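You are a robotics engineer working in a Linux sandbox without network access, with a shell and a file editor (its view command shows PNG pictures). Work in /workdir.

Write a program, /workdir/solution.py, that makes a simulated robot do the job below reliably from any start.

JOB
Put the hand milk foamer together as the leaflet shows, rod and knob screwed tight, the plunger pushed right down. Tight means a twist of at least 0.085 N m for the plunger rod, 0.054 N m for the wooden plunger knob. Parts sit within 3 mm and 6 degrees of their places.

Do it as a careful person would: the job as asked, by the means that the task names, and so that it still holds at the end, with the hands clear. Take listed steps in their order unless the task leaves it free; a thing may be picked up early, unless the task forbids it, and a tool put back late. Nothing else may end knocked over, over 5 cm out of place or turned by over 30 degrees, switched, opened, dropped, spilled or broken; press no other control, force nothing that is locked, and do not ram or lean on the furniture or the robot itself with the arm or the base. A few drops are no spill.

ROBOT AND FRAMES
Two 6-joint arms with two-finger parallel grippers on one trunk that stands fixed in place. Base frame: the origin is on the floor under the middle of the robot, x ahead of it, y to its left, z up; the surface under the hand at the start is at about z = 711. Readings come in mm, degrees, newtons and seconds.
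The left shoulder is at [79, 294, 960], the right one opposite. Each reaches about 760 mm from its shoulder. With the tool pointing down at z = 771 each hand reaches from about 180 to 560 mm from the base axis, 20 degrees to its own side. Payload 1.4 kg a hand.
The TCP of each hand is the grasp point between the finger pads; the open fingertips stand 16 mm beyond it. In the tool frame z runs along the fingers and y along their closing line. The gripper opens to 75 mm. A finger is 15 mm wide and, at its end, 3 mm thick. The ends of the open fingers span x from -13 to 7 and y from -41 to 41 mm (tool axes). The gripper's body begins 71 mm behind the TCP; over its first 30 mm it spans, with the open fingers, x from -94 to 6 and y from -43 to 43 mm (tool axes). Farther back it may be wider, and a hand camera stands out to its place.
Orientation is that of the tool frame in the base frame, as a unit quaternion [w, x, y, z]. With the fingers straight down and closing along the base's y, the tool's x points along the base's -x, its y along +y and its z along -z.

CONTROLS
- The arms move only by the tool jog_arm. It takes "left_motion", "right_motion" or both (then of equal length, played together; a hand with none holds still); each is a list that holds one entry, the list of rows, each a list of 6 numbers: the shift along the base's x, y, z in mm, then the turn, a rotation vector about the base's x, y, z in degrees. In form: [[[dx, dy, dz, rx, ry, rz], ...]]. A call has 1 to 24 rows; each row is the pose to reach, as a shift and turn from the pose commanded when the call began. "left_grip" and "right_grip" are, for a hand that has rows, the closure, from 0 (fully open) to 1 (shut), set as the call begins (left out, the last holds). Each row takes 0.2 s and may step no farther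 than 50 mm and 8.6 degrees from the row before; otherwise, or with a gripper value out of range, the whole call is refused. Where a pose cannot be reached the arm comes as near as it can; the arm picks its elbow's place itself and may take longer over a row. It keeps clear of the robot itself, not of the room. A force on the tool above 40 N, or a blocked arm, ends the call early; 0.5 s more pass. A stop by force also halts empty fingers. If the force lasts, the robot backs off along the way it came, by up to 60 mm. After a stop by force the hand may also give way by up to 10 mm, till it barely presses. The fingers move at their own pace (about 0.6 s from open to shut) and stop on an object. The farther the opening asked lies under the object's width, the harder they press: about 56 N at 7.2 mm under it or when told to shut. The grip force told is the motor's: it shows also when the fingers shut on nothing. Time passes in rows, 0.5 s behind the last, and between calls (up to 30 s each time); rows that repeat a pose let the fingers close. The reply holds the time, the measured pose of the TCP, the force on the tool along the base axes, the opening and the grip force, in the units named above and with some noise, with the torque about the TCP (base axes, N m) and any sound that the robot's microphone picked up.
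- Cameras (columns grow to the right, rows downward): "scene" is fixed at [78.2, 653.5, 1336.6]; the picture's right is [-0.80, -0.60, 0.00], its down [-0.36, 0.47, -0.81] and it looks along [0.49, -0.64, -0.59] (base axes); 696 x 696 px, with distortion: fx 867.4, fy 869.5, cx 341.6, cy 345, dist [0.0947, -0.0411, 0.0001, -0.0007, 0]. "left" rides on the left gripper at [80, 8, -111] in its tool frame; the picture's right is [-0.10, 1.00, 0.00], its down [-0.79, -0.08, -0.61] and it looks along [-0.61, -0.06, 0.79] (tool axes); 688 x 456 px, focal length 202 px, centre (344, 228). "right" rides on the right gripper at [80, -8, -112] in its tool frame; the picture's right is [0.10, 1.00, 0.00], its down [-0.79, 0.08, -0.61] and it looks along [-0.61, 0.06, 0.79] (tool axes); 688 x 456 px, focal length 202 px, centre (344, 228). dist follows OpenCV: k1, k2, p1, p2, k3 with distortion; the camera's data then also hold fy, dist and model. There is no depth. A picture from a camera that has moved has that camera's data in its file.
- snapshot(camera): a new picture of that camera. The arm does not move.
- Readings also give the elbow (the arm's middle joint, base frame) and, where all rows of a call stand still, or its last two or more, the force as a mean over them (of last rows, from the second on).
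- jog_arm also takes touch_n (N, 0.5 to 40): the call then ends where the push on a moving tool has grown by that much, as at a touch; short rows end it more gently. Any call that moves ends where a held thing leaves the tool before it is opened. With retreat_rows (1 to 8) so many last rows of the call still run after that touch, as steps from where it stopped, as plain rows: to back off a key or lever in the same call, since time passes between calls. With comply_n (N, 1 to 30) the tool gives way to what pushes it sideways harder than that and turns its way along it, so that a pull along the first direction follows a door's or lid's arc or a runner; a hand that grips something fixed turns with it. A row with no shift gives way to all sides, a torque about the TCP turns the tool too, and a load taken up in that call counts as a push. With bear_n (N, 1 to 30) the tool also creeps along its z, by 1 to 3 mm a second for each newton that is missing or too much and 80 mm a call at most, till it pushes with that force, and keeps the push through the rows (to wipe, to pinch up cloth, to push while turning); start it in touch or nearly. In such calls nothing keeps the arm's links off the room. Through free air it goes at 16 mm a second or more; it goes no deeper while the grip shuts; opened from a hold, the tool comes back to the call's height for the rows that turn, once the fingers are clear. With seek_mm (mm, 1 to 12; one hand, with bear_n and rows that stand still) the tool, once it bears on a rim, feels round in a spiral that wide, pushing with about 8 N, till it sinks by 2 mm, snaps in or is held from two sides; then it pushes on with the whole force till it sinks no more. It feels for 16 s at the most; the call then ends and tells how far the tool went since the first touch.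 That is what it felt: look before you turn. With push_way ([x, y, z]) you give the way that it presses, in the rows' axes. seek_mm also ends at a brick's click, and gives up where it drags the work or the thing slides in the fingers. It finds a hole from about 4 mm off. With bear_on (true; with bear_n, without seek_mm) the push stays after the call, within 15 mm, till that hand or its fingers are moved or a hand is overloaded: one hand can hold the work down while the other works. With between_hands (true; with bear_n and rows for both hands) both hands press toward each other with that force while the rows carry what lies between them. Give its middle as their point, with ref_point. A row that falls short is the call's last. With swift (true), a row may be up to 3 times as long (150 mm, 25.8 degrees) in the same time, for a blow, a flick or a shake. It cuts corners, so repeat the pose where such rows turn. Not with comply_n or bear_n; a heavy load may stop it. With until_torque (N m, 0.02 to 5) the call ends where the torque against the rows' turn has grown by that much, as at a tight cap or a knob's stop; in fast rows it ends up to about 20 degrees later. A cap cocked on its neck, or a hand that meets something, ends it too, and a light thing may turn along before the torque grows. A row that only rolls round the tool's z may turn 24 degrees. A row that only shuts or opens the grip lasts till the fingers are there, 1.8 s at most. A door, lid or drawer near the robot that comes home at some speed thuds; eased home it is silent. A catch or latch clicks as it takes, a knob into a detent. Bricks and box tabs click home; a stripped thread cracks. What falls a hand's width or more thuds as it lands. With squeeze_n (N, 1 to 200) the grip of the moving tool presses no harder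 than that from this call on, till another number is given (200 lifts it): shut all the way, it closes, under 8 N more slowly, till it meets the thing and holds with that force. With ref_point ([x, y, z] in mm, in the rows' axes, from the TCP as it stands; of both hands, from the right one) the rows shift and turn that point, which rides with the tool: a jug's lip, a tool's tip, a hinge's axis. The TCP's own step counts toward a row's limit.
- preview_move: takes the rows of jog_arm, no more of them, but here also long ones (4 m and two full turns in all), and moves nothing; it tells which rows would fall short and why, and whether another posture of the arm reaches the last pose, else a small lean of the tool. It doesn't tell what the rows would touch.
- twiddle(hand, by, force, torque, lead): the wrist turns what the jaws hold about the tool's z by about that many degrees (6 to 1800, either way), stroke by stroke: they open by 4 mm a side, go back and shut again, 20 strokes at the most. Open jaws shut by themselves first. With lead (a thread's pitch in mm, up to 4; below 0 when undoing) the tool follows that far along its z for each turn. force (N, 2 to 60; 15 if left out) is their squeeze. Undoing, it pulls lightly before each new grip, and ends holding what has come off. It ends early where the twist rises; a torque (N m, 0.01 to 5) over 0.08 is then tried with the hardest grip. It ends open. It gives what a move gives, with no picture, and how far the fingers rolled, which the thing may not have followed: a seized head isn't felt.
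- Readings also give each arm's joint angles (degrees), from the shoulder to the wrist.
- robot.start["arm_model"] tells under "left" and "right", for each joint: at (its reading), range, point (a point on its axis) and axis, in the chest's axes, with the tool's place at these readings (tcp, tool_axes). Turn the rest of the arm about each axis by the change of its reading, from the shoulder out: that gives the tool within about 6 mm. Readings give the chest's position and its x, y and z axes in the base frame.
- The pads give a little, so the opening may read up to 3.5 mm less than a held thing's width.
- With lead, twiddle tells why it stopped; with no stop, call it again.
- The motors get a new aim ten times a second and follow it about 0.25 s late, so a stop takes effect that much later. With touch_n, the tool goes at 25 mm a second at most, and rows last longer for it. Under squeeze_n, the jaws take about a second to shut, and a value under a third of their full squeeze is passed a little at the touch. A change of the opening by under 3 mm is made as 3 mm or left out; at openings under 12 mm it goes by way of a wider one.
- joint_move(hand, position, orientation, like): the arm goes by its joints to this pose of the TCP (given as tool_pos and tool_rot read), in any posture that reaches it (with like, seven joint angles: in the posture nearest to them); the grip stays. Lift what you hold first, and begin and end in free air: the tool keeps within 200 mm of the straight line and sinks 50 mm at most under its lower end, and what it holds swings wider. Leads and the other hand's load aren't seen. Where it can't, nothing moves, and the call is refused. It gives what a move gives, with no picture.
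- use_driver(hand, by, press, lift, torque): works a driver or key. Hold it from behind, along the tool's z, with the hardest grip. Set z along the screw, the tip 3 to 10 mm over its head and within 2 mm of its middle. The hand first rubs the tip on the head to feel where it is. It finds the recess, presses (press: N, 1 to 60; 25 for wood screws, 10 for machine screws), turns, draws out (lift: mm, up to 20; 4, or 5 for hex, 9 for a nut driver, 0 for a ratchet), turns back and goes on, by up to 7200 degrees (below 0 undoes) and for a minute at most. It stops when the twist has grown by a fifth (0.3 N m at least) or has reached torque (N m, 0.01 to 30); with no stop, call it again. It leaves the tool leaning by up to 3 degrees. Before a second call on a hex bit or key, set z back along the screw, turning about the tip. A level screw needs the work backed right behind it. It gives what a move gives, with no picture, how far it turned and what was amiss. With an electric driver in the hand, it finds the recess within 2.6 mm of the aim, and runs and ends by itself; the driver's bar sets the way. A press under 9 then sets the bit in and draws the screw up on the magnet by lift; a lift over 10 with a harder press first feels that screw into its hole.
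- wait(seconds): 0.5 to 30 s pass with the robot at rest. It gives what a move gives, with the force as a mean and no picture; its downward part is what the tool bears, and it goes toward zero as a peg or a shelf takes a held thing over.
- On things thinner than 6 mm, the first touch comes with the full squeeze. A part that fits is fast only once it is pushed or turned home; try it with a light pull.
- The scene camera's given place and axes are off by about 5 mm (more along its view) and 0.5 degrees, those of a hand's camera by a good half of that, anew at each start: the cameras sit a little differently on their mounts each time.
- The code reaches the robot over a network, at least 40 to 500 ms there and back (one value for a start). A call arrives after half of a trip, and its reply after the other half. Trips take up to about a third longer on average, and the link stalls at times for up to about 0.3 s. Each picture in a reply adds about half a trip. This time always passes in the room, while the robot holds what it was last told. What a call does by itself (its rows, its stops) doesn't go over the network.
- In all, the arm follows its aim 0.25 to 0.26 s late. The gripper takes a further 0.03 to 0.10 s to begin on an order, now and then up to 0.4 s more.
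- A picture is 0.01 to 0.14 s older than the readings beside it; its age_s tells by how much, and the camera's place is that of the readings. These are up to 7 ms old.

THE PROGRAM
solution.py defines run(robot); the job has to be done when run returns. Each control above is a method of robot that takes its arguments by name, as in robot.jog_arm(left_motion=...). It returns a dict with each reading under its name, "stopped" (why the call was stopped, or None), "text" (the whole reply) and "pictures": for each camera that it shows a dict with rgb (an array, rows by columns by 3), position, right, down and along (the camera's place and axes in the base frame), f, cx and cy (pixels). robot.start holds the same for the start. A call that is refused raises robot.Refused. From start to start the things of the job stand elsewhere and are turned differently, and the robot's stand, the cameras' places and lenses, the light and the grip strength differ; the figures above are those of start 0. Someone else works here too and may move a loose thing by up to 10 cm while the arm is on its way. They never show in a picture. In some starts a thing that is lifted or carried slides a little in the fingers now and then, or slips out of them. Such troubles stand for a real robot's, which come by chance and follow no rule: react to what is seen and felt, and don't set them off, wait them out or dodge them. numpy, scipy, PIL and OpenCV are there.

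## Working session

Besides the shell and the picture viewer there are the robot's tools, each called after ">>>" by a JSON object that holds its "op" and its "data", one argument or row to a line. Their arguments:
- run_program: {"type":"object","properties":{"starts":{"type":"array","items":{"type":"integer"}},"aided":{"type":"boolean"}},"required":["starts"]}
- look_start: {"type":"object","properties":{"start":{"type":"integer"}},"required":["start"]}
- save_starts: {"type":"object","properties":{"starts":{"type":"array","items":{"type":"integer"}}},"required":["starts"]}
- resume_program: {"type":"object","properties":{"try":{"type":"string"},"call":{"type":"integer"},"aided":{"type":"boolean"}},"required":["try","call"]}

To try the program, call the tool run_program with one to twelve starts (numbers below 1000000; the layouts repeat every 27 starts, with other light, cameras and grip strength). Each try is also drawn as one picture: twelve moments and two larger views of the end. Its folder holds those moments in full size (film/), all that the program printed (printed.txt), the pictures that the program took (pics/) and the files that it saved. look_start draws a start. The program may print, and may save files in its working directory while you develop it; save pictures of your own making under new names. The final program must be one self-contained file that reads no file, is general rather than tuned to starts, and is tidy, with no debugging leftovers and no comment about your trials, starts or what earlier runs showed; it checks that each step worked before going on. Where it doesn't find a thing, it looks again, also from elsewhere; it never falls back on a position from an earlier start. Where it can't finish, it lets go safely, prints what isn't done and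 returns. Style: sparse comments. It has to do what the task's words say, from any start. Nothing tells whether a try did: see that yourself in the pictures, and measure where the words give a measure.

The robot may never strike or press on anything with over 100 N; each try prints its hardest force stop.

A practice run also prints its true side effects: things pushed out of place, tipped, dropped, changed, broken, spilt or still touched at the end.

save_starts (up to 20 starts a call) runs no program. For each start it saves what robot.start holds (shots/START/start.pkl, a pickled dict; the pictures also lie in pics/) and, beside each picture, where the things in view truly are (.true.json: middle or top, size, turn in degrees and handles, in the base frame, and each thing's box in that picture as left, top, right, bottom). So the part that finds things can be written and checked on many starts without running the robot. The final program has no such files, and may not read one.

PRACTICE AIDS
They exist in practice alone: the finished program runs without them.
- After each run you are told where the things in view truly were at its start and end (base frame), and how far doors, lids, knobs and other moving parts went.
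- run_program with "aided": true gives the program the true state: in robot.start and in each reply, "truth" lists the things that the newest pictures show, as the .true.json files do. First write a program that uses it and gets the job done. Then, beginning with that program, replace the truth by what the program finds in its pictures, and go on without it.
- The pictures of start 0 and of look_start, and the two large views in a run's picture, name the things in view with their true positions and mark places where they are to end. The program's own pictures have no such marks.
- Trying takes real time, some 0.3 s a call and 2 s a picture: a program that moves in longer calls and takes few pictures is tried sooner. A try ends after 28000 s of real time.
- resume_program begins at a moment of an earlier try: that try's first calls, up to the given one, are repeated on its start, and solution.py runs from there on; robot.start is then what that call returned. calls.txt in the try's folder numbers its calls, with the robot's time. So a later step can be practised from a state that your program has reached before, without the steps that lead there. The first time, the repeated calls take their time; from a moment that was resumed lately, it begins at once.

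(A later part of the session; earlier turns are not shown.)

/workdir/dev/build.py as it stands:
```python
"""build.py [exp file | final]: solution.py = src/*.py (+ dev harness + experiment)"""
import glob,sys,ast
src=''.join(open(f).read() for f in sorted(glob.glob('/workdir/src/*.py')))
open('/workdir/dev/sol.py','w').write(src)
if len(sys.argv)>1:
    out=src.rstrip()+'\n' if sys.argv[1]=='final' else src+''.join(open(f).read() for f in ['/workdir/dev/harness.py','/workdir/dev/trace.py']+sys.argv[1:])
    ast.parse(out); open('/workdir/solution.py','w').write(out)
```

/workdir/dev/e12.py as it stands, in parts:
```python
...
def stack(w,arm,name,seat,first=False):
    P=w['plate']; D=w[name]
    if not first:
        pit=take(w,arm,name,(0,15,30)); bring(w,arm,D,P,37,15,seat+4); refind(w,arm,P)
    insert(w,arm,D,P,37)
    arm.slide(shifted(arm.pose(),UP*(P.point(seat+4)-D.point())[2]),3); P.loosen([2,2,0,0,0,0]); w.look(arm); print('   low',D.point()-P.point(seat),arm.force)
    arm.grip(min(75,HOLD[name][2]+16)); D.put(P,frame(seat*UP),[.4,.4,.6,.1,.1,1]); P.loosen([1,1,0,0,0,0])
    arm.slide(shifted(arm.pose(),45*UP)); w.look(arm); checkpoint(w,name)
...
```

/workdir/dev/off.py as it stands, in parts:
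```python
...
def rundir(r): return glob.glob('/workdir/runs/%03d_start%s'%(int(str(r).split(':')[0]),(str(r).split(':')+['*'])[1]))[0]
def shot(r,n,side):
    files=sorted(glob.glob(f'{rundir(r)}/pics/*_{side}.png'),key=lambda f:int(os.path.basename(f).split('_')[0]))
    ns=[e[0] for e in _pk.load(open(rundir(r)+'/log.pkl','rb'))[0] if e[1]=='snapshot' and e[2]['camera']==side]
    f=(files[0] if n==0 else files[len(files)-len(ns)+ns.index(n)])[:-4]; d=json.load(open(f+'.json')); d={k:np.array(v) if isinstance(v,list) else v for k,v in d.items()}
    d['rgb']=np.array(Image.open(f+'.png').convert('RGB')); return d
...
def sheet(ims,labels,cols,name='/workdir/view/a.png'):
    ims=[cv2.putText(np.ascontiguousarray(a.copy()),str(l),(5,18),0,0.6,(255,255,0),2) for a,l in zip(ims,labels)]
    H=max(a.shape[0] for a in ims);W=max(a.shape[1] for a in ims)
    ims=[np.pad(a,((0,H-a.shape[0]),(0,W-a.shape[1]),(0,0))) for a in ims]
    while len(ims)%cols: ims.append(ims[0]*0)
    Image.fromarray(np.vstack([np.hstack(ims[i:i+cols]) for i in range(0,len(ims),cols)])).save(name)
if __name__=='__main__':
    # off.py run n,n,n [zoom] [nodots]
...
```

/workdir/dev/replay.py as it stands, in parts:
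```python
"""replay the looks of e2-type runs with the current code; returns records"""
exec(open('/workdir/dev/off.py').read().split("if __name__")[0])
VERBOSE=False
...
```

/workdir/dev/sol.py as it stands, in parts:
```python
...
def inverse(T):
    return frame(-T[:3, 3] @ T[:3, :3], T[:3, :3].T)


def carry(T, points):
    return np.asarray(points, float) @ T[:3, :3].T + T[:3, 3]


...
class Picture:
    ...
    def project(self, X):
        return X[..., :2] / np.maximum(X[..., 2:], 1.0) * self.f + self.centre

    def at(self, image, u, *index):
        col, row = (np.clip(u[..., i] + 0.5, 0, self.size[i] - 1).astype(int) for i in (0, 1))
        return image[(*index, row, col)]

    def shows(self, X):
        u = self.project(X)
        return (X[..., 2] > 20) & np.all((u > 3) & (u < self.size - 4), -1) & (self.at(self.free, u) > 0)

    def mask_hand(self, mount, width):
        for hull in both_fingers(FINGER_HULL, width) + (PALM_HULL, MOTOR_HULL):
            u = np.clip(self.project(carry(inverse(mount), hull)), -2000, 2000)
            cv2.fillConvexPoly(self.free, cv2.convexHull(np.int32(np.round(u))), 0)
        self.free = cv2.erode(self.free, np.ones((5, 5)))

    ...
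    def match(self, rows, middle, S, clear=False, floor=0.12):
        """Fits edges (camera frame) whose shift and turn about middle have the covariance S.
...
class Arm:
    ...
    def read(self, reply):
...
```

View /workdir/view/a.png

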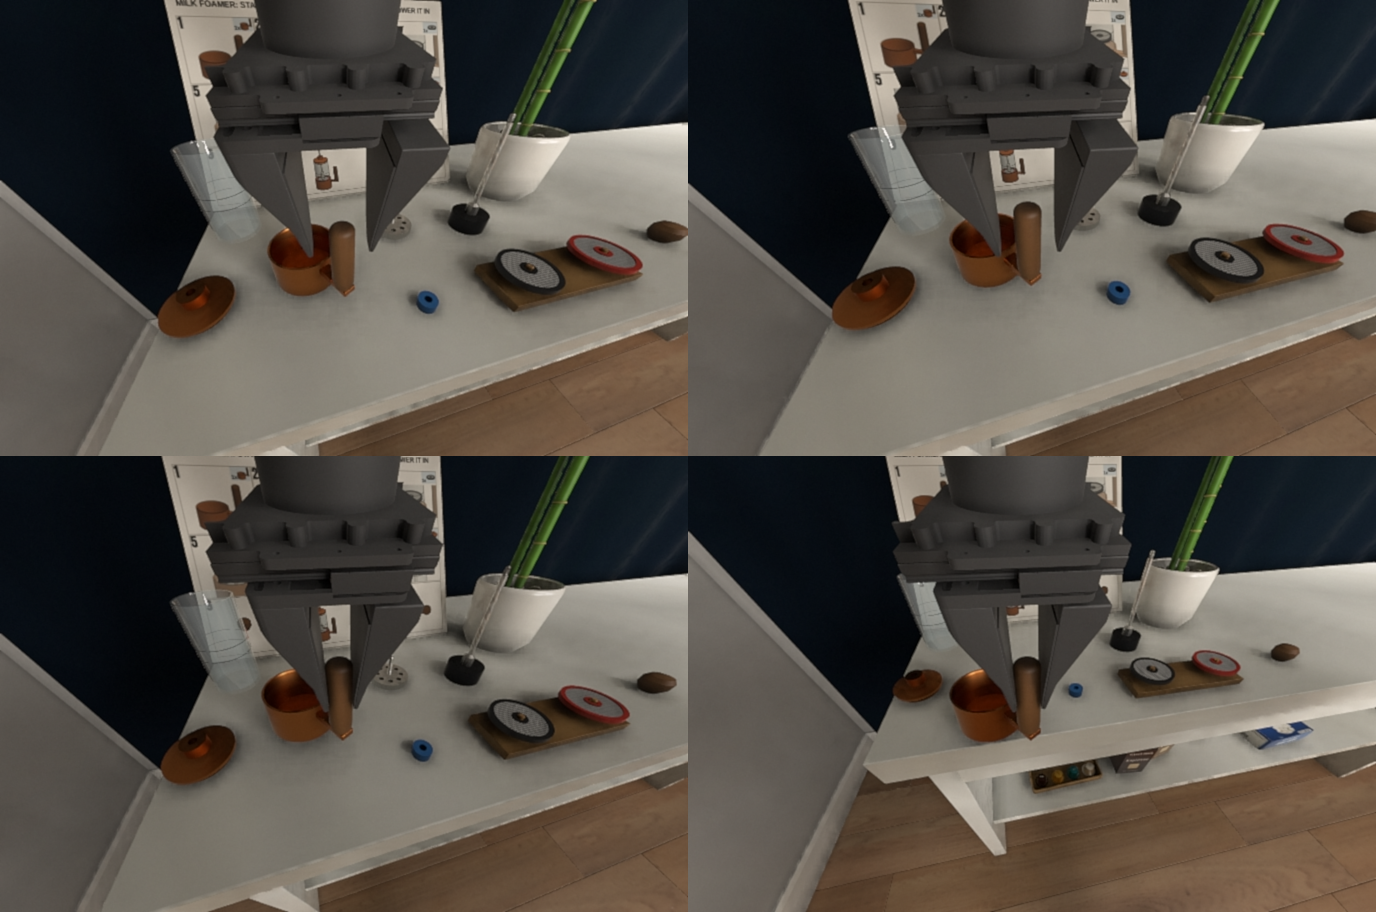

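```bash
cd /workdir; cat > dev/ortho.py <<'E'
import sys; sys.argv=sys.argv[:1]+sys.argv[1:]
src=open('/workdir/dev/off.py').read().split("if __name__")[0]; exec(src)
def ortho(r,L,box=(250,-450,800,480),k=1.0,z=711):
    d=shot(r,L['n'],L['side']); p=Picture(d); p.mask_hand(L['mount'],L['width'])
    xs=np.arange(box[2],box[0],-1/k); ys=np.arange(box[3],box[1],-1/k)
    X=np.stack(np.meshgrid(xs,ys,[z],indexing='ij'),-1)[:,:,0]
    Y=carry(inverse(L['cam']),X); u=p.project(Y).astype(np.float32)
    im=cv2.remap(np.clip(p.tone,0,255).astype(np.uint8),u[...,0],u[...,1],cv2.INTER_LINEAR); im[~p.shows(Y)]=0
    for x in range(300,800,50): 
        im[int((box[2]-x)*k),::4]=(0,255,255); cv2.putText(im,str(x),(2,int((box[2]-x)*k)-2),0,.4,(0,255,255))
    for y in range(-400,480,100):
        im[::4,int((box[3]-y)*k)]=(0,255,255); cv2.putText(im,str(y),(int((box[3]-y)*k)+2,im.shape[0]-3),0,.4,(0,255,255))
    return im
def lk(r): return _pk.load(open(rundir(r)+'/log.pkl','rb'))[1]
if __name__=='__main__':
    ims=[];lab=[]
    for s in (11,9,4,21):
        L=lk(f'30:{s}'); l=[x for x in L if x['side']=='left'][2]
        ims.append(ortho(f'30:{s}',l,k=.75)); lab.append(f'      {s} plant {l["poses"]["holder"][:2,3]}')
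    sheet(ims,lab,2)
E
python3 dev/ortho.py
```

```text
(no output)
```

View /workdir/view/a.png

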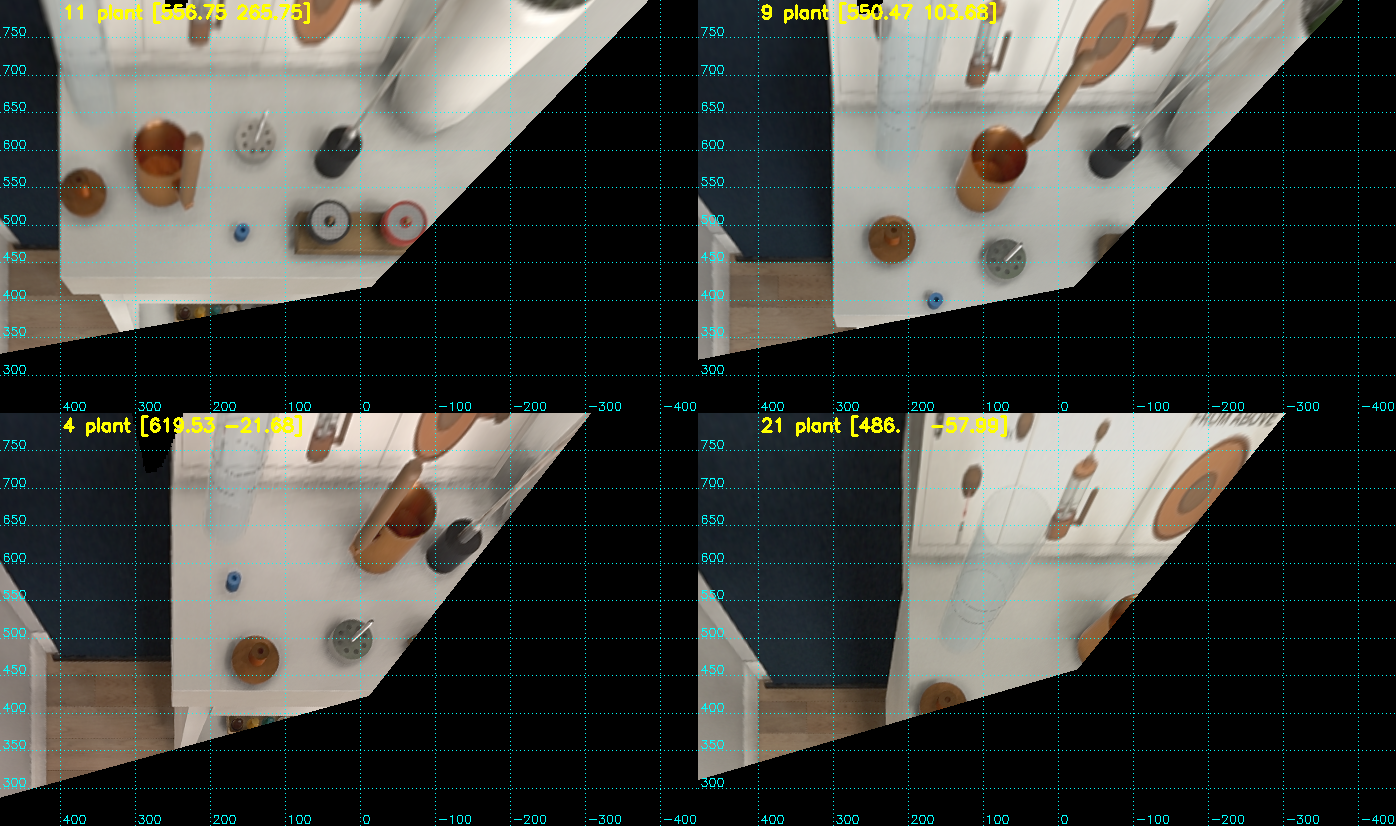

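```bash
cd /workdir; cat > dev/cond.py <<'E'
import re,sys,glob
def cond(f,only=None):
    for l in open(f):
        m=re.match(r'\[(\d+)\|\d+\]\s+watch (.+?) \[(.*?)\] F \[(.*?)\] m (\S+) (\S+) true \[(.*?)\] z\[(.*?)\] t(\S+) y\S+ \| true \[(.*?)\] z\[(.*?)\] t(\S+)',l)
        if m:
            n,name,b,F,m1,m2,p,z,t,p2,z2,t2=m.groups(); f_=lambda s:[float(x) for x in s.replace(',',' ').split()]
            if only and name not in only: continue
            p,p2,z,z2=f_(p),f_(p2),f_(z),f_(z2)
            print(f' {n} {name[:3]} b({f_(b)[0]:.1f},{f_(b)[1]:.1f},{f_(b)[2]:.1f}) t({p[0]-p2[0]:.0f},{p[1]-p2[1]:.0f},{z[0]-z2[0]:.0f}) tl{t},{t2} at({p2[0]:.0f},{p2[1]:.0f},{z2[0]:.0f}) F{f_(F)[2]:.0f} m{m1[1:]},{m2[1:]}')
        elif 'took' in l: print(re.sub(r'local.*tilt','tilt',l.strip()))
        elif 'stroke' in l: print(re.sub(r'true.*z\[','z[',l.strip())[:90]) if not only or 'stroke' in only else None
        elif l.startswith(('Try','FAIL','ALL','  refind','  [','Trace')) or 'fitted' in l: print(l.strip()[:110])
if __name__=='__main__':
    for s in sys.argv[2].split(','):
        print('#### start',s); cond(f'/workdir/runs/{int(sys.argv[1]):03d}_start{s}/trace.txt',sys.argv[3].split(',') if len(sys.argv)>3 else None)
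E
python3 dev/cond.py 30 4,13 rod,knob,lid,plate,stroke | cut -c1-120
```

```text
#### start 4
[25|60] took holder handle right 45 w 17.2 tilt 2.4 m 0.79
[46|104] took beaker beaker left 45 w 59.6 tilt 1.8 m 0.91
[68|149] took beaker beaker right 30 w 59.4 tilt 1.5 m 0.84
[95|202] fitted beaker [0.27 0.59 5.48] m 0.75 true [441.0, -334.0] z[716.0, 831.0] t0 y-166
[105|227] took plate plate left 15 w 50.4 tilt 0.3 m 0.95
[127|270] took black disc black disc right 15 w 50.6 tilt 0.3 m 0.98
Trying again: the black disc sticks on the plate
refind plate [452.  55. 711.] by 4.0 {'lid': np.float64(0.9607843137254902), 'stand': np.float64(0.98181818181
Trying again: the black disc sticks on the plate
refind plate [450.  53. 711.] by 2.4 {'plate': np.float64(0.40714285714285714), 'stand': np.float64(0.98305084
Trying again: the black disc sticks on the plate
refind plate [446.  49. 711.] by 4.0 {'stand': np.float64(0.9848484848484849), 'lid': np.float64(0.93181818181
Trying again: the black disc sticks on the plate
refind plate [442.  45. 711.] by 4.1 {'lid': np.float64(0.9210526315789473), 'stand': np.float64(0.98461538461
Trying again: the black disc sticks on the plate
Trying again: the black disc sticks on the plate
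[345|641] fitted black disc [ 0.11 -0.11  8.45] m 0.99 true [436.0, 39.0] z[720.0, 725.0] t0 y-129
[355|664] took spacer spacer left 15 w 16.8 tilt 0.8 m 1.00
[375|702] fitted spacer [ 0.22 -0.19 13.28] m 0.95 true [435.0, 39.0] z[725.0, 735.0] t0 y-11
[390|734] took red disc red disc right 15 w 50.8 tilt 0.1 m 0.98
[454|854] fitted red disc [ 0.03  0.04 23.81] m 0.96 true [436.0, 39.0] z[735.0, 740.0] t0 y-137
[465|873] took rod rod right 30 w 4.8 tilt 0.7 m 0.81
 484 rod b(-0.7,-0.2,35.1) t(0,-1,35) tl0,0 at(435,39,711) F0 m.95,.71
[487|915] fitted rod [-0.28  0.22 35.41] m 0.93 true [435.0, 39.0] z[746.0, 879.0] t0 y-63
[501|952]    stroke rod 7 210 twist 0.02 z 35.0 m 0.80 rel 252.0 z[745.0, 878.0] t0 y87
[511|973]    stroke rod 7 210 twist 0.04 z 34.6 m 0.68 rel 44.0 z[745.0, 878.0] t0 y-122
[521|994]    stroke rod 7 210 twist 0.01 z 34.9 m 0.78 rel 195.0 z[744.0, 877.0] t0 y28
[531|1016]    stroke rod 7 210 twist 0.04 z 34.5 m 0.83 rel 347.0 z[744.0, 877.0] t0 y180
[541|1036]    stroke rod 7 210 twist 0.04 z 34.3 m 0.79 rel 138.0 z[743.0, 876.0] t0 y-30
[551|1057]    stroke rod 7 210 twist 0.06 z 34.0 m 0.77 rel 289.0 z[742.0, 875.0] t0 y121
[561|1077]    stroke rod 7 210 twist 0.02 z 33.5 m 0.83 rel 80.0 z[742.0, 875.0] t0 y-89
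[571|1097]    stroke rod 7 210 twist 0.05 z 33.0 m 0.77 rel 231.0 z[741.0, 874.0] t0 y61
[581|1117]    stroke rod 7 210 twist 0.05 z 32.4 m 0.77 rel 23.0 z[741.0, 874.0] t0 y-149
[591|1138]    stroke rod 7 210 twist 0.04 z 32.1 m 0.83 rel 174.0 z[740.0, 873.0] t0 y1
[601|1158]    stroke rod 7 210 twist 0.09 z 31.8 m 0.73 rel 104.0 z[740.0, 873.0] t0 y153
[609|1174]    stroke rod 7 110 twist 0.08 z 31.7 m 0.48 rel 105.0 z[740.0, 873.0] t0 y45
[621|1199]    stroke rod 28 40 twist 0.07 z 31.5 m 0.59 rel 81.0 z[740.0, 873.0] t0 y19
[631|1221]    stroke rod 28 40 twist 0.10 z 30.6 m 0.82 rel 77.0 z[740.0, 873.0] t0 y-9
[641|1244]    stroke rod 28 40 twist 0.14 z 29.7 m 0.87 rel 74.0 z[740.0, 873.0] t0 y-38
[652|1268]    stroke rod 28 40 twist 0.10 z 29.6 m 0.88 rel 72.0 z[740.0, 873.0] t0 y-64
[662|1290]    stroke rod 28 40 twist 0.16 z 29.3 m 0.86 rel 69.0 z[740.0, 873.0] t0 y-96
[675|1319] took plate rod right 30 w 4.8 tilt 0.8 m 0.68
 696 pla b(-0.4,0.6,109.9) t(0,-1,110) tl1,0 at(440,-334,716) F-0 m.60,.67
 698 pla b(0.1,0.3,72.6) t(0,0,73) tl1,0 at(440,-334,716) F-2 m.42,.71
 700 pla b(0.1,0.4,35.8) t(0,0,36) tl0,0 at(440,-334,716) F-2 m.51,.70
 702 pla b(0.2,0.6,5.6) t(0,0,6) tl1,0 at(440,-334,716) F-1 m.51,.77
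[705|1375] fitted plate [0.14 0.   4.52] m 0.51 true [441.0, -334.0] z[721.0, 758.0] t0 y147
[718|1400] took lid lid right 30 w 21.0 tilt 0.2 m 0.71
 728 lid b(-0.7,-0.6,127.1) t(0,-1,126) tl1,0 at(441,-334,750) F0 m.70,.82
 730 lid b(0.2,-0.2,91.2) t(0,0,90) tl0,0 at(441,-334,750) F-1 m.65,.68
 732 lid b(0.2,-0.6,74.2) t(0,0,73) tl0,0 at(441,-334,750) F1 m.74,.64
[735|1430] fitted lid [ 0.26 -0.44 73.99] m 0.79 true [441.0, -334.0] z[823.0, 849.0] t0 y-164
refind knob [ 509. -274.  711.] by 0.4 {'holder': np.float64(0.631768953068592), 'lid': np.float64(0.157534246
[753|1463] took knob knob right 0 w 25.2 tilt 0.2 m 1.00
 772 kno b(0.9,-4.4,132.8) t(3,0,132) tl2,0 at(441,-334,750) F1 m.97,.86
 774 kno b(0.5,-5.1,133.0) t(4,0,132) tl3,0 at(441,-334,750) F2 m.97,.86
 776 kno b(0.9,-3.6,136.9) t(2,1,136) tl3,0 at(441,-334,750) F0 m.97,.86
 781 kno b(-0.0,-4.2,132.7) t(3,0,132) tl2,0 at(441,-334,750) F3 m.00,.86
 783 kno b(0.1,-4.8,137.9) t(3,0,137) tl3,0 at(441,-334,750) F1 m.97,.86
 793 kno b(-0.0,-3.2,132.7) t(2,-1,132) tl2,0 at(441,-333,750) F0 m.00,.86
 795 kno b(-0.2,-3.6,132.7) t(2,0,132) tl2,0 at(441,-334,750) F0 m.97,.86
 797 kno b(-0.3,-3.2,138.1) t(2,0,137) tl3,0 at(441,-334,750) F0 m.95,.86
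 805 kno b(1.3,-3.3,132.3) t(2,0,132) tl2,0 at(441,-333,750) F0 m.97,.86
 807 kno b(1.0,-3.8,132.4) t(3,0,132) tl2,0 at(441,-333,750) F2 m.92,.86
 809 kno b(0.7,-5.0,136.9) t(4,0,136) tl3,0 at(441,-333,750) F0 m.95,.86
 815 kno b(0.1,-0.6,129.5) t(0,0,130) tl0,0 at(441,-334,750) F0 m.97,.86
[818|1579] fitted knob [  0.36  -0.72 129.75] m 0.96 true [441.0, -333.0] z[880.0, 905.0] t0 y104
[831|1609]    stroke knob 7 210 twist 0.01 z 129.6 m 0.93 rel 38.0 z[879.0, 904.0] t0 y-10
[841|1629]    stroke knob 7 210 twist 0.03 z 129.6 m 0.89 rel 189.0 z[879.0, 904.0] t0 y45
[851|1649]    stroke knob 7 210 twist 0.00 z 129.1 m 0.95 rel 340.0 z[878.0, 903.0] t0 y-1
[861|1668]    stroke knob 7 210 twist 0.01 z 128.7 m 0.93 rel 132.0 z[878.0, 903.0] t0 y-1
[871|1688]    stroke knob 7 210 twist 0.04 z 128.5 m 0.99 rel 284.0 z[877.0, 902.0] t0 y13
[881|1708]    stroke knob 7 210 twist 0.03 z 128.1 m 0.89 rel 77.0 z[877.0, 902.0] t0 y-68
[891|1727]    stroke knob 7 210 twist 0.04 z 127.6 m 0.95 rel 230.0 z[876.0, 901.0] t0 y84
[901|1746]    stroke knob 7 210 twist 0.02 z 126.9 m 0.95 rel 21.0 z[876.0, 901.0] t0 y-12
[911|1766]    stroke knob 7 210 twist 0.05 z 126.3 m 0.95 rel 171.0 z[876.0, 901.0] t0 y25
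[921|1785]    stroke knob 7 210 twist 0.01 z 126.0 m 0.92 rel 323.0 z[875.0, 900.0] t0 y17
[929|1800]    stroke knob 7 110 twist 0.04 z 125.1 m 0.82 rel 262.0 z[875.0, 900.0] t0 y67
[939|1818]    stroke knob 18 70 twist 0.07 z 125.2 m 0.48 rel 248.0 z[875.0, 900.0] t0 y-1
[949|1836]    stroke knob 18 70 twist 0.08 z 125.7 m 0.92 rel 247.0 z[875.0, 900.0] t0 y-7
[959|1854]    stroke knob 18 70 twist 0.10 z 125.8 m 0.39 rel 247.0 z[875.0, 900.0] t0 y-1
[969|1872]    stroke knob 18 70 twist 0.12 z 125.8 m 0.36 rel 247.0 z[875.0, 900.0] t0 y16
ALL DONE
#### start 13
[25|56] took holder handle right 45 w 17.3 tilt 2.9 m 0.81
[50|100] took beaker beaker left 30 w 59.1 tilt 1.3 m 0.78
[68|133] took beaker beaker right 15 w 59.4 tilt 1.3 m 0.53
[95|180] fitted beaker [-0.15  0.69  5.56] m 0.72 true [394.0, -330.0] z[716.0, 831.0] t0 y-157
[107|203] took plate plate left 0 w 50.8 tilt 0.3 m 0.83
[125|236] took black disc black disc right 30 w 50.8 tilt 0.3 m 1.00
Trying again: the black disc sticks on the plate
Trying again: the black disc sticks on the plate
Trying again: the black disc sticks on the plate
Trying again: the black disc sticks on the plate
[300|489] took black disc black disc left 0 w 50.5 tilt 0.2 m 0.94
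[328|533] fitted black disc [-0.71 -0.56  7.9 ] m 0.51 true [428.0, 139.0] z[720.0, 725.0] t0 y-45
[339|551] took spacer spacer left 15 w 17.0 tilt 0.7 m 1.00
Trying again: the spacer sticks on the plate
Trying again: the spacer sticks on the plate
Trying again: the spacer sticks on the plate
[428|682] fitted spacer [-0.1   0.03 13.61] m 0.89 true [430.0, 138.0] z[725.0, 735.0] t0 y84
[440|706] took red disc red disc right 30 w 51.0 tilt 0.8 m 0.99
Trying again: the red disc does not go on the plate
Trying again: the red disc does not go on the plate
Trying again: the red disc sticks on the plate
[1116|1762] fitted red disc [-0.51 -0.24 22.94] m 0.96 true [436.0, 145.0] z[735.0, 740.0] t0 y26
[1129|1787] took rod rod left 45 w 4.9 tilt 1.2 m 0.88
 1161 rod b(-5.3,1.9,35.4) t(-5,3,37) tl3,3 at(438,142,710) F0 m.65,.62
[1164|1833] fitted rod [-0.4   0.14 34.2 ] m 0.85 true [439.0, 142.0] z[746.0, 879.0] t0 y-95
[1177|1859]    stroke rod 7 210 twist 0.03 z 33.8 m 0.55 rel 57.0 z[745.0, 878.0] t0 y56
[1187|1875]    stroke rod 7 210 twist 0.02 z 33.8 m 0.80 rel 208.0 z[745.0, 878.0] t0 y-15
[1197|1893]    stroke rod 7 210 twist 0.03 z 34.0 m 0.85 rel 0.0 z[744.0, 877.0] t0 y-2
[1207|1910]    stroke rod 7 210 twist 0.06 z 33.5 m 0.84 rel 151.0 z[744.0, 877.0] t0 y149
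[1217|1928]    stroke rod 7 210 twist 0.03 z 33.1 m 0.81 rel 304.0 z[743.0, 876.0] t0 y-59
[1227|1945]    stroke rod 7 210 twist 0.02 z 32.4 m 0.85 rel 96.0 z[742.0, 875.0] t0 y93
[1237|1963]    stroke rod 7 210 twist 0.03 z 32.2 m 0.83 rel 248.0 z[742.0, 875.0] t0 y-11
[1247|1981]    stroke rod 7 210 twist 0.04 z 31.6 m 0.83 rel 40.0 z[741.0, 874.0] t0 y35
[1257|1998]    stroke rod 7 210 twist 0.01 z 31.2 m 0.79 rel 190.0 z[741.0, 874.0] t0 y-17
[1267|2017]    stroke rod 7 210 twist 0.02 z 30.9 m 0.84 rel 342.0 z[740.0, 873.0] t0 y-24
[1277|2035]    stroke rod 7 210 twist 0.02 z 30.8 m 0.84 rel 271.0 z[740.0, 873.0] t0 y135
[1285|2049]    stroke rod 7 110 twist 0.03 z 30.5 m 0.76 rel 270.0 z[740.0, 873.0] t0 y26
[1297|2069]    stroke rod 28 30 twist 0.17 z 30.0 m 0.86 rel 258.0 z[740.0, 873.0] t0 y13
[1307|2086]    stroke rod 28 30 twist 0.14 z 29.6 m 0.97 rel 254.0 z[740.0, 873.0] t0 y5
[1321|2114] took plate rod right 45 w 4.9 tilt 1.4 m 0.78
 1346 pla b(1.2,0.6,111.9) t(0,1,111) tl0,0 at(394,-330,716) F-0 m.90,.60
 1348 pla b(0.8,0.5,78.6) t(0,1,78) tl0,0 at(394,-330,716) F-2 m.62,.62
 1350 pla b(0.8,-0.5,42.6) t(0,1,42) tl0,0 at(394,-330,716) F-1 m.76,.71
 1352 pla b(0.5,-0.7,8.6) t(0,1,9) tl0,0 at(394,-330,716) F-1 m.76,.78
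[1355|2174] fitted plate [1.17 0.4  4.74] m 0.76 true [394.0, -329.0] z[721.0, 758.0] t0 y52
refind lid [455. 207. 711.] by 14.2 {'lid': np.float64(0.26666666666666666)}
Trying again: lid
[1373|2203] took lid lid right 45 w 20.8 tilt 1.5 m 0.87
 1393 lid b(0.6,-0.8,129.4) t(1,0,127) tl1,0 at(394,-329,750) F0 m.74,.77
 1395 lid b(1.2,-1.0,94.6) t(0,1,93) tl0,0 at(395,-329,750) F-0 m.71,.60
 1397 lid b(0.2,-0.4,76.7) t(0,0,76) tl0,0 at(394,-329,750) F-1 m.81,.59
[1400|2252] fitted lid [ 0.23 -0.06 73.64] m 0.68 true [394.0, -329.0] z[823.0, 849.0] t0 y60
[1411|2270] took knob knob right 15 w 25.4 tilt 0.4 m 1.00
 1421 kno b(0.6,-3.8,133.4) t(2,-1,133) tl0,0 at(395,-329,750) F3 m.00,.56
 1423 kno b(0.6,-3.2,137.4) t(2,-1,137) tl1,0 at(395,-329,750) F-1 m.00,.55
 1439 kno b(0.4,-1.1,130.5) t(0,1,130) tl1,1 at(395,-330,750) F2 m.00,.52
[1442|2320] fitted knob [ -1.24  -0.29 130.21] m 0.90 true [395.0, -331.0] z[880.0, 905.0] t0 y-107
[1454|2344]    stroke knob 7 210 twist 0.03 z 130.5 m 0.29 rel 97.0 z[879.0, 904.0] t0 y43
[1464|2361]    stroke knob 7 210 twist 0.04 z 130.5 m 0.35 rel 250.0 z[879.0, 904.0] t0 y-
[1474|2378]    stroke knob 7 210 twist -0.01 z 130.5 m 0.08 rel 41.0 z[878.0, 903.0] t0 y-
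[1484|2395]    stroke knob 7 210 twist -0.02 z 130.5 m 0.29 rel 188.0 z[878.0, 903.0] t0 y
[1494|2412]    stroke knob 7 210 twist -0.02 z 130.5 m 0.38 rel 339.0 z[877.0, 902.0] t0 y
[1504|2430]    stroke knob 7 210 twist 0.07 z 130.5 m 0.33 rel 130.0 z[877.0, 902.0] t0 y7
[1514|2447]    stroke knob 7 210 twist 0.02 z 130.5 m 0.28 rel 281.0 z[876.0, 901.0] t0 y-
[1524|2464]    stroke knob 7 210 twist 0.05 z 130.5 m 0.41 rel 72.0 z[876.0, 901.0] t0 y11
[1534|2482]    stroke knob 7 210 twist 0.03 z 130.5 m 0.28 rel 224.0 z[876.0, 901.0] t0 y1
[1544|2499]    stroke knob 7 210 twist -0.01 z 130.5 m 0.24 rel 16.0 z[875.0, 900.0] t0 y-
[1552|2511]    stroke knob 7 110 twist 0.06 z 130.5 m 0.34 rel 319.0 z[875.0, 900.0] t0 y-
[1562|2527]    stroke knob 18 70 twist 0.14 z 130.5 m 0.28 rel 306.0 z[875.0, 900.0] t0 y1
[1566] STOP stopped in row 3 (right hand): the held thing left the tool; the commanded pose is now the measure
[1566] stopped in row 3 (right hand): the held thing left the tool; the commanded pose is now the measured one
[1572|2543]    stroke knob 18 70 twist 0.03 z 130.5 m 0.27 rel 310.0 z[875.0, 903.0] t5 y1
[1582|2560]    stroke knob 18 70 twist 0.18 z 130.5 m 0.33 rel 306.0 z[875.0, 900.0] t0 y1
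ALL DONE
```

```bash
cd /workdir; python3 dev/cond.py 30 13 "red disc,spacer" | sed -n '12,90p' | cut -c1-100 | awk 'NR<=62'; python3 dev/cond.py 30 1 beaker | head -24 | cut -c1-100
```

```text
[300|489] took black disc black disc left 0 w 50.5 tilt 0.2 m 0.94
[328|533] fitted black disc [-0.71 -0.56  7.9 ] m 0.51 true [428.0, 139.0] z[720.0, 725.0] t0 y-45
[339|551] took spacer spacer left 15 w 17.0 tilt 0.7 m 1.00
 357 spa b(-1.2,0.4,35.2) t(0,4,37) tl1,0 at(429,138,711) F1 m.00,.30
 359 spa b(-0.8,0.3,35.1) t(0,3,37) tl1,0 at(429,138,711) F10 m.00,.21
 361 spa b(-0.5,0.2,35.1) t(1,3,37) tl1,0 at(429,138,711) F9 m.00,.36
 363 spa b(-0.3,0.2,35.1) t(2,3,37) tl1,0 at(429,138,711) F8 m.00,.36
 365 spa b(0.0,0.2,35.2) t(1,3,37) tl1,0 at(430,138,711) F8 m.00,.32
Trying again: the spacer sticks on the plate
 378 spa b(1.7,-1.0,35.0) t(3,1,37) tl1,0 at(430,138,711) F0 m.00,.29
 380 spa b(1.9,-0.9,35.1) t(3,2,37) tl1,0 at(430,137,711) F10 m.00,.32
 382 spa b(2.0,-1.1,35.1) t(4,2,37) tl1,0 at(430,137,711) F9 m.00,.39
 384 spa b(2.2,-1.2,35.0) t(4,2,37) tl1,0 at(430,137,711) F9 m.00,.31
 386 spa b(2.5,-1.2,35.2) t(3,2,37) tl1,0 at(431,137,711) F10 m.00,.42
Trying again: the spacer sticks on the plate
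 398 spa b(0.2,0.8,34.9) t(0,3,37) tl0,0 at(431,137,711) F1 m.00,.77
 400 spa b(0.5,0.8,34.7) t(1,2,37) tl0,0 at(431,137,711) F10 m.00,.85
 402 spa b(0.7,0.5,34.6) t(1,2,37) tl1,0 at(431,137,711) F8 m.00,.81
 404 spa b(0.9,0.5,34.7) t(1,3,37) tl1,0 at(432,136,711) F8 m.00,.77
 406 spa b(1.2,0.4,34.8) t(1,2,37) tl1,0 at(432,136,711) F8 m.00,.85
Trying again: the spacer sticks on the plate
 419 spa b(-0.5,0.5,35.0) t(0,2,37) tl1,0 at(432,136,711) F3 m.94,.80
 421 spa b(-0.3,0.2,34.8) t(0,2,37) tl1,0 at(432,136,711) F9 m.00,.79
 423 spa b(-0.2,0.3,34.9) t(0,2,37) tl1,0 at(432,136,711) F8 m.00,.81
 425 spa b(-0.5,-0.8,14.3) t(0,0,16) tl1,0 at(430,139,711) F0 m.58,.68
[428|682] fitted spacer [-0.1   0.03 13.61] m 0.89 true [430.0, 138.0] z[725.0, 735.0] t0 y84
[440|706] took red disc red disc right 30 w 51.0 tilt 0.8 m 0.99
 455 red b(0.8,1.5,36.9) t(2,3,37) tl1,0 at(430,139,711) F0 m.00,.85
 457 red b(1.8,2.7,37.1) t(3,4,36) tl1,0 at(430,139,711) F2 m.99,.81
 459 red b(0.7,1.5,39.0) t(2,3,38) tl1,0 at(430,139,711) F-0 m.99,.75
 465 red b(1.5,2.5,37.2) t(2,4,37) tl1,0 at(430,139,711) F0 m.99,.60
 467 red b(2.1,3.2,37.7) t(3,5,37) tl1,0 at(430,139,711) F0 m.00,.77
 469 red b(1.1,2.1,40.5) t(3,4,39) tl1,0 at(430,139,711) F-1 m.98,.79
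 482 red b(0.3,1.6,37.8) t(2,3,37) tl0,0 at(430,139,711) F0 m.98,.52
 484 red b(1.2,2.6,37.6) t(3,4,37) tl0,0 at(430,139,711) F-0 m.98,.60
 486 red b(0.5,1.7,38.9) t(3,3,38) tl0,0 at(430,139,711) F-1 m.97,.78
 491 red b(2.2,2.8,37.8) t(4,4,37) tl1,0 at(430,139,711) F0 m.93,.49
 493 red b(3.2,4.0,37.8) t(5,5,37) tl1,0 at(430,139,711) F1 m.93,.70
 495 red b(2.1,2.8,39.4) t(4,4,38) tl1,0 at(430,139,711) F-1 m.98,.74
 506 red b(-0.2,0.6,37.9) t(2,2,37) tl0,0 at(430,139,711) F-1 m.97,.65
 508 red b(1.0,2.1,37.9) t(3,3,37) tl1,0 at(430,139,711) F0 m.98,.75
 510 red b(0.2,1.1,40.2) t(2,3,39) tl1,0 at(430,139,711) F0 m.93,.79
 516 red b(2.2,1.2,37.7) t(4,2,37) tl0,0 at(430,139,711) F1 m.96,.52
 518 red b(1.8,0.6,40.1) t(4,3,38) tl1,0 at(430,139,711) F0 m.96,.76
 526 red b(1.0,3.3,37.9) t(3,5,36) tl1,0 at(430,139,711) F0 m.97,.46
 528 red b(1.9,4.2,38.0) t(4,6,36) tl1,0 at(430,139,711) F1 m.97,.74
 530 red b(1.6,3.7,39.2) t(4,5,38) tl1,0 at(430,139,711) F-1 m.97,.70
 550 red b(-1.3,-1.5,37.0) t(1,0,36) tl1,0 at(430,139,711) F1 m.95,.73
 552 red b(-1.5,-1.6,37.2) t(1,0,35) tl2,0 at(431,140,711) F2 m.98,.75
 554 red b(-1.8,-1.8,40.2) t(1,0,38) tl1,0 at(431,140,711) F-0 m.97,.51
 566 red b(1.7,1.6,37.9) t(4,3,37) tl0,0 at(431,140,711) F1 m.96,.66
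 568 red b(0.7,0.3,39.2) t(3,2,38) tl0,0 at(431,140,711) F0 m.95,.74
 582 red b(-0.4,2.0,37.4) t(2,4,36) tl1,0 at(431,140,711) F1 m.93,.43
 584 red b(-1.0,1.3,40.8) t(1,3,40) tl1,0 at(431,140,711) F-1 m.93,.79
 592 red b(1.8,0.0,37.6) t(4,2,36) tl1,0 at(431,140,711) F0 m.93,.55
 594 red b(2.8,1.2,37.5) t(5,3,36) tl2,0 at(431,140,711) F2 m.94,.53
 596 red b(2.0,0.3,40.0) t(5,2,38) tl1,0 at(431,140,711) F-0 m.94,.78
 604 red b(0.9,3.8,37.6) t(3,5,36) tl1,0 at(431,140,711) F0 m.95,.50
 606 red b(1.8,5.1,37.8) t(4,7,36) tl2,0 at(431,140,711) F0 m.96,.73
 608 red b(1.8,5.2,39.9) t(4,7,38) tl2,0 at(431,140,711) F-1 m.96,.59
 615 red b(-1.3,-0.3,37.1) t(1,1,36) tl1,0 at(431,140,711) F0 m.97,.65
 617 red b(-1.3,-0.3,37.0) t(0,1,36) tl1,0 at(432,141,711) F2 m.97,.80
#### start 1
[27|64] took holder handle right 45 w 17.4 tilt 2.9 m 0.81
[46|107] took beaker beaker left 30 w 59.4 tilt 1.8 m 0.80
[66|147] took beaker beaker right 15 w 59.1 tilt 5.4 m 0.47
 102 bea b(-0.7,1.7,37.4) t(2,-15,37) tl3,0 at(440,-317,711) F-0 m.47,.50
 104 bea b(-0.9,1.6,37.3) t(3,-15,37) tl3,0 at(440,-317,711) F1 m.46,.47
 106 bea b(-1.4,2.9,39.6) t(1,-16,39) tl3,0 at(440,-317,711) F-1 m.53,.50
 121 bea b(4.7,0.1,39.0) t(2,-13,38) tl3,1 at(439,-317,710) F-0 m.52,.51
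 123 bea b(4.9,-1.1,38.8) t(2,-13,38) tl3,2 at(439,-317,710) F1 m.53,.34
 125 bea b(6.0,0.7,41.9) t(0,-13,40) tl3,0 at(440,-317,711) F-1 m.55,.27
 135 bea b(0.2,0.9,34.8) t(4,-18,34) tl1,0 at(440,-317,711) F-1 m.58,.50
 137 bea b(0.1,1.4,5.7) t(3,-18,5) tl1,0 at(440,-317,711) F-2 m.52,.58
[140|276] fitted beaker [0.29 0.64 4.94] m 0.58 true [443.0, -334.0] z[716.0, 831.0] t0 y-91
[152|303] took plate plate left 15 w 50.1 tilt 0.7 m 0.87
[174|346] took black disc black disc right 30 w 50.4 tilt 0.6 m 0.79
Trying again: the black disc sticks on the plate
Trying again: the black disc does not go on the plate
Trying again: the black disc does not go on the plate
Trying again: the black disc sticks on the plate
refind plate [466.  71. 711.] by 5.2 {'stand': np.float64(0.9622641509433962), 'lid': np.float64(0.5
Trying again: the black disc sticks on the plate
refind black disc [452.  -5. 711.] by 0.2 {'plate': np.float64(0.872093023255814), 'black disc': np.
[679|1237] took black disc black disc left 15 w 50.7 tilt 0.5 m 0.94
[696|1267] took black disc black disc left 15 w 50.7 tilt 0.7 m 0.96
```

```bash
cd /workdir; grep -l seek_mm dev/*.py runs/*/solution.py | head; grep "== cp" runs/030_start13/trace.txt runs/030_start9/trace.txt runs/030_start4/trace.txt| cut -c1-80; cat dev/x17.py; cat dev/fakeall.sh
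```

```text
runs/012_start8/solution.py
runs/030_start13/trace.txt:== cp 0 0 finding the parts t=0
runs/030_start13/trace.txt:== cp 15 1 setting out the holder t=32.0
runs/030_start13/trace.txt:== cp 34 2 the beaker in the holder t=73.1
runs/030_start13/trace.txt:== cp 95 3 setting out the foot plate t=180.3
runs/030_start13/trace.txt:== cp 115 4 the black disc on the stud t=216.4
runs/030_start13/trace.txt:== cp 328 5 the spacer on the stud t=533.3
runs/030_start13/trace.txt:== cp 428 6 the red disc on the stud t=682.1
runs/030_start13/trace.txt:== cp 1116 7 the rod on the stud t=1762.1
runs/030_start13/trace.txt:== cp 1164 8 screwing the rod tight t=1833.2
runs/030_start13/trace.txt:== cp 1307 9 the plunger in the beaker t=2085.7
runs/030_start13/trace.txt:== cp 1355 10 the lid over the rod t=2174.0
runs/030_start13/trace.txt:== cp 1400 11 the knob on the rod t=2252.0
runs/030_start13/trace.txt:== cp 1442 12 screwing the knob tight t=2320.3
runs/030_start13/trace.txt:== cp 1582 13 taking the hands away t=2560.5
runs/030_start9/trace.txt:== cp 0 0 finding the parts t=0
runs/030_start9/trace.txt:== cp 15 1 setting out the holder t=30.7
runs/030_start9/trace.txt:== cp 34 2 the beaker in the holder t=65.8
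runs/030_start9/trace.txt:== cp 72 3 setting out the foot plate t=124.0
runs/030_start9/trace.txt:== cp 97 4 the black disc on the stud t=164.7
runs/030_start9/trace.txt:== cp 128 5 the spacer on the stud t=215.9
runs/030_start9/trace.txt:== cp 157 6 the red disc on the stud t=259.2
runs/030_start9/trace.txt:== cp 191 7 the rod on the stud t=308.8
runs/030_start9/trace.txt:== cp 420 8 screwing the rod tight t=662.5
runs/030_start9/trace.txt:== cp 587 9 the plunger in the beaker t=944.0
runs/030_start9/trace.txt:== cp 624 10 the lid over the rod t=1004.1
runs/030_start9/trace.txt:== cp 660 11 the knob on the rod t=1057.7
runs/030_start9/trace.txt:== cp 704 12 screwing the knob tight t=1128.3
runs/030_start4/trace.txt:== cp 0 0 finding the parts t=0
runs/030_start4/trace.txt:== cp 15 1 setting out the holder t=34.3
runs/030_start4/trace.txt:== cp 34 2 the beaker in the holder t=79.7
runs/030_start4/trace.txt:== cp 95 3 setting out the foot plate t=202.5
runs/030_start4/trace.txt:== cp 113 4 the black disc on the stud t=241.1
runs/030_start4/trace.txt:== cp 345 5 the spacer on the stud t=640.7
runs/030_start4/trace.txt:== cp 375 6 the red disc on the stud t=701.8
runs/030_start4/trace.txt:== cp 454 7 the rod on the stud t=853.6
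runs/030_start4/trace.txt:== cp 487 8 screwing the rod tight t=915.3
runs/030_start4/trace.txt:== cp 662 9 the plunger in the beaker t=1289.7
runs/030_start4/trace.txt:== cp 705 10 the lid over the rod t=1374.9
runs/030_start4/trace.txt:== cp 735 11 the knob on the rod t=1430.0
runs/030_start4/trace.txt:== cp 818 12 screwing the knob tight t=1579.2
runs/030_start4/trace.txt:== cp 969 13 taking the hands away t=1871.6
def exp(robot):
    w=load_state('/workdir/runs/025_start8/cp430.pkl',robot); H=Hands(w,TrueFinder(w)); K=w['rod']; L=w.left; gape=34
    grip=shifted(L.pose(),-K.point())
    for F,ang in ((30,-60),(33,-60),(33,-60),(33,70),(14,-70),(20,-60),(26,-60),(30,-60)):
        w.look(L); L.slide(shifted(grip,K.point()),6)
        if ang>0: L.follow(H.arc(L,K.point(),-ang,L.pose(),14),turn=16,swift=True); w.look(L)
        L.grip(0,squeeze_n=200); z0=L.pose()[2,3]
        axis=carry(L.pose(),carry(inverse(L.pose()),K.point(20))*[1,0,1]); L.lean(0,F); out=[L.torque[2]]; path=H.arc(L,axis,ang,L.pose(),4)
        for i in range(0,len(path),3): L.follow(path[i:i+3],turn=8,press=F,rest=False); out.append(L.torque[2])
        f=L.force; dz=L.pose()[2,3]-z0; L.lean(F,0); L.grip(gape)
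        if ang<0: L.follow(H.arc(L,axis,-ang,L.pose(),14),turn=16,swift=True)
        K.root().loosen([3,3,0,0,0,0]); w.look(L)
        t=robot.truth; y={n:t[TRUE[n]]['yaw'] for n in ('rod','plate','red disc')}
        print(F,len(path),f,'dz %.1f'%dz,np.array(out),y,'rel',(y['rod']-y['plate']+180)%360-180)
def run(robot): harness(robot,exp,430)
cd /workdir; (python3 dev/fake.py 0,1,2,3,4,5,6,7,8,9,10,11,12,13 > /tmp/f1.txt 2>&1 &  python3 dev/fake.py 14,15,16,17,18,19,20,21,22,23,24,25,26 > /tmp/f2.txt 2>&1; wait); cat /tmp/f1.txt /tmp/f2.txt
```

```bash
cd /workdir; grep -n -B6 -A6 seek_mm runs/012_start8/solution.py | cut -c1-220 | head -40; grep -i -n "seek\|sank\|felt\|spiral" runs/012_start8/printed.txt | cut -c1-300 | head
```

```text
961-    L=b.local(); st=w.stances(arm,target.point(h+gap),(pitch,),(-gap-20,0),L[:3,3]); T=st[0][2]
962-    T=turned(T,swing((T@L)[:3,2],UP),target.point(h+gap)); w.travel(arm,T)
963-def rel(b,t,h): return carry(inverse(t.pose()),b.point())-h*UP
964-def exp(robot):
965-    w=load_state('/workdir/runs/011_start8/cp40.pkl',robot); L=w.left; P=w['plate']; D=w['black disc']
966-    p0=P.point()
967:    r=L.send([L.joints(L.aim)]*2,bear_n=5,seek_mm=4,push_way=[0,0,-1]); print(r['time'],rel(D,P,37),L.force)
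968-    P.loosen([2,2,0,0,0,0]); D.loosen([.5,.2,.5,1,2,0]); w.look(L); print(rel(D,P,37),P.point()-p0,D.local()[:3,3],D.local()[:3,2])
969-    q=L.q.copy(); r=robot.jog_arm(left_motion=[[[0.]*6]*2]); L.read(r); print(L.q-q,L.force)
970-    r=robot.preview_move(left_motion=[[[0.]*6]]); print(r)
971-def run(robot): harness(robot,exp,40)
```

```bash
cd /workdir; cut -c1-400 runs/012_start8/printed.txt | head -20
```

```text
  [41] the left tool went since the first touch: [-0.4, -0.1, 0.0]
82.7 [ 2.16 -0.46 -0.09] [0.01 0.3  5.64]
  look[42] l lid:0.82 red d:0.99 black:0.88 stand:0.60 knob:1.00 rod:0.74 handl:0.65 plate:0.72 beake:0.69
[-2.19 -0.46  0.2 ] [ 3.32 -1.63  0.  ] [-2.39  0.   11.56] [-0.02 -0.   -1.  ]
[-0.04  0.14 -0.21  0.13 -0.07 -0.08] [-1.22  1.2   5.13]
  [44] every row is in reach
{'stopped': None, 'text': 'every row is in reach', 'every row is in reach': '', 'truth': [{'name': 'copper beaker holder', 'centre': [520.0, 152.0, 758.0], 'size': [103.0, 68.0, 95.0], 'yaw': -153.0, 'tilt': 0, 'foot_top_z': [711.0, 806.0]}, {'name': 'foamer beaker', 'centre': [501.0, 298.0, 768.0], 'size': [60.0, 60.0, 115.0], 'yaw': -171.0, 'tilt': 0, 'foot_top_z': [711.0, 826.0]}, {'name': 'plu
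real 29 sim 84.2 calls 44
```

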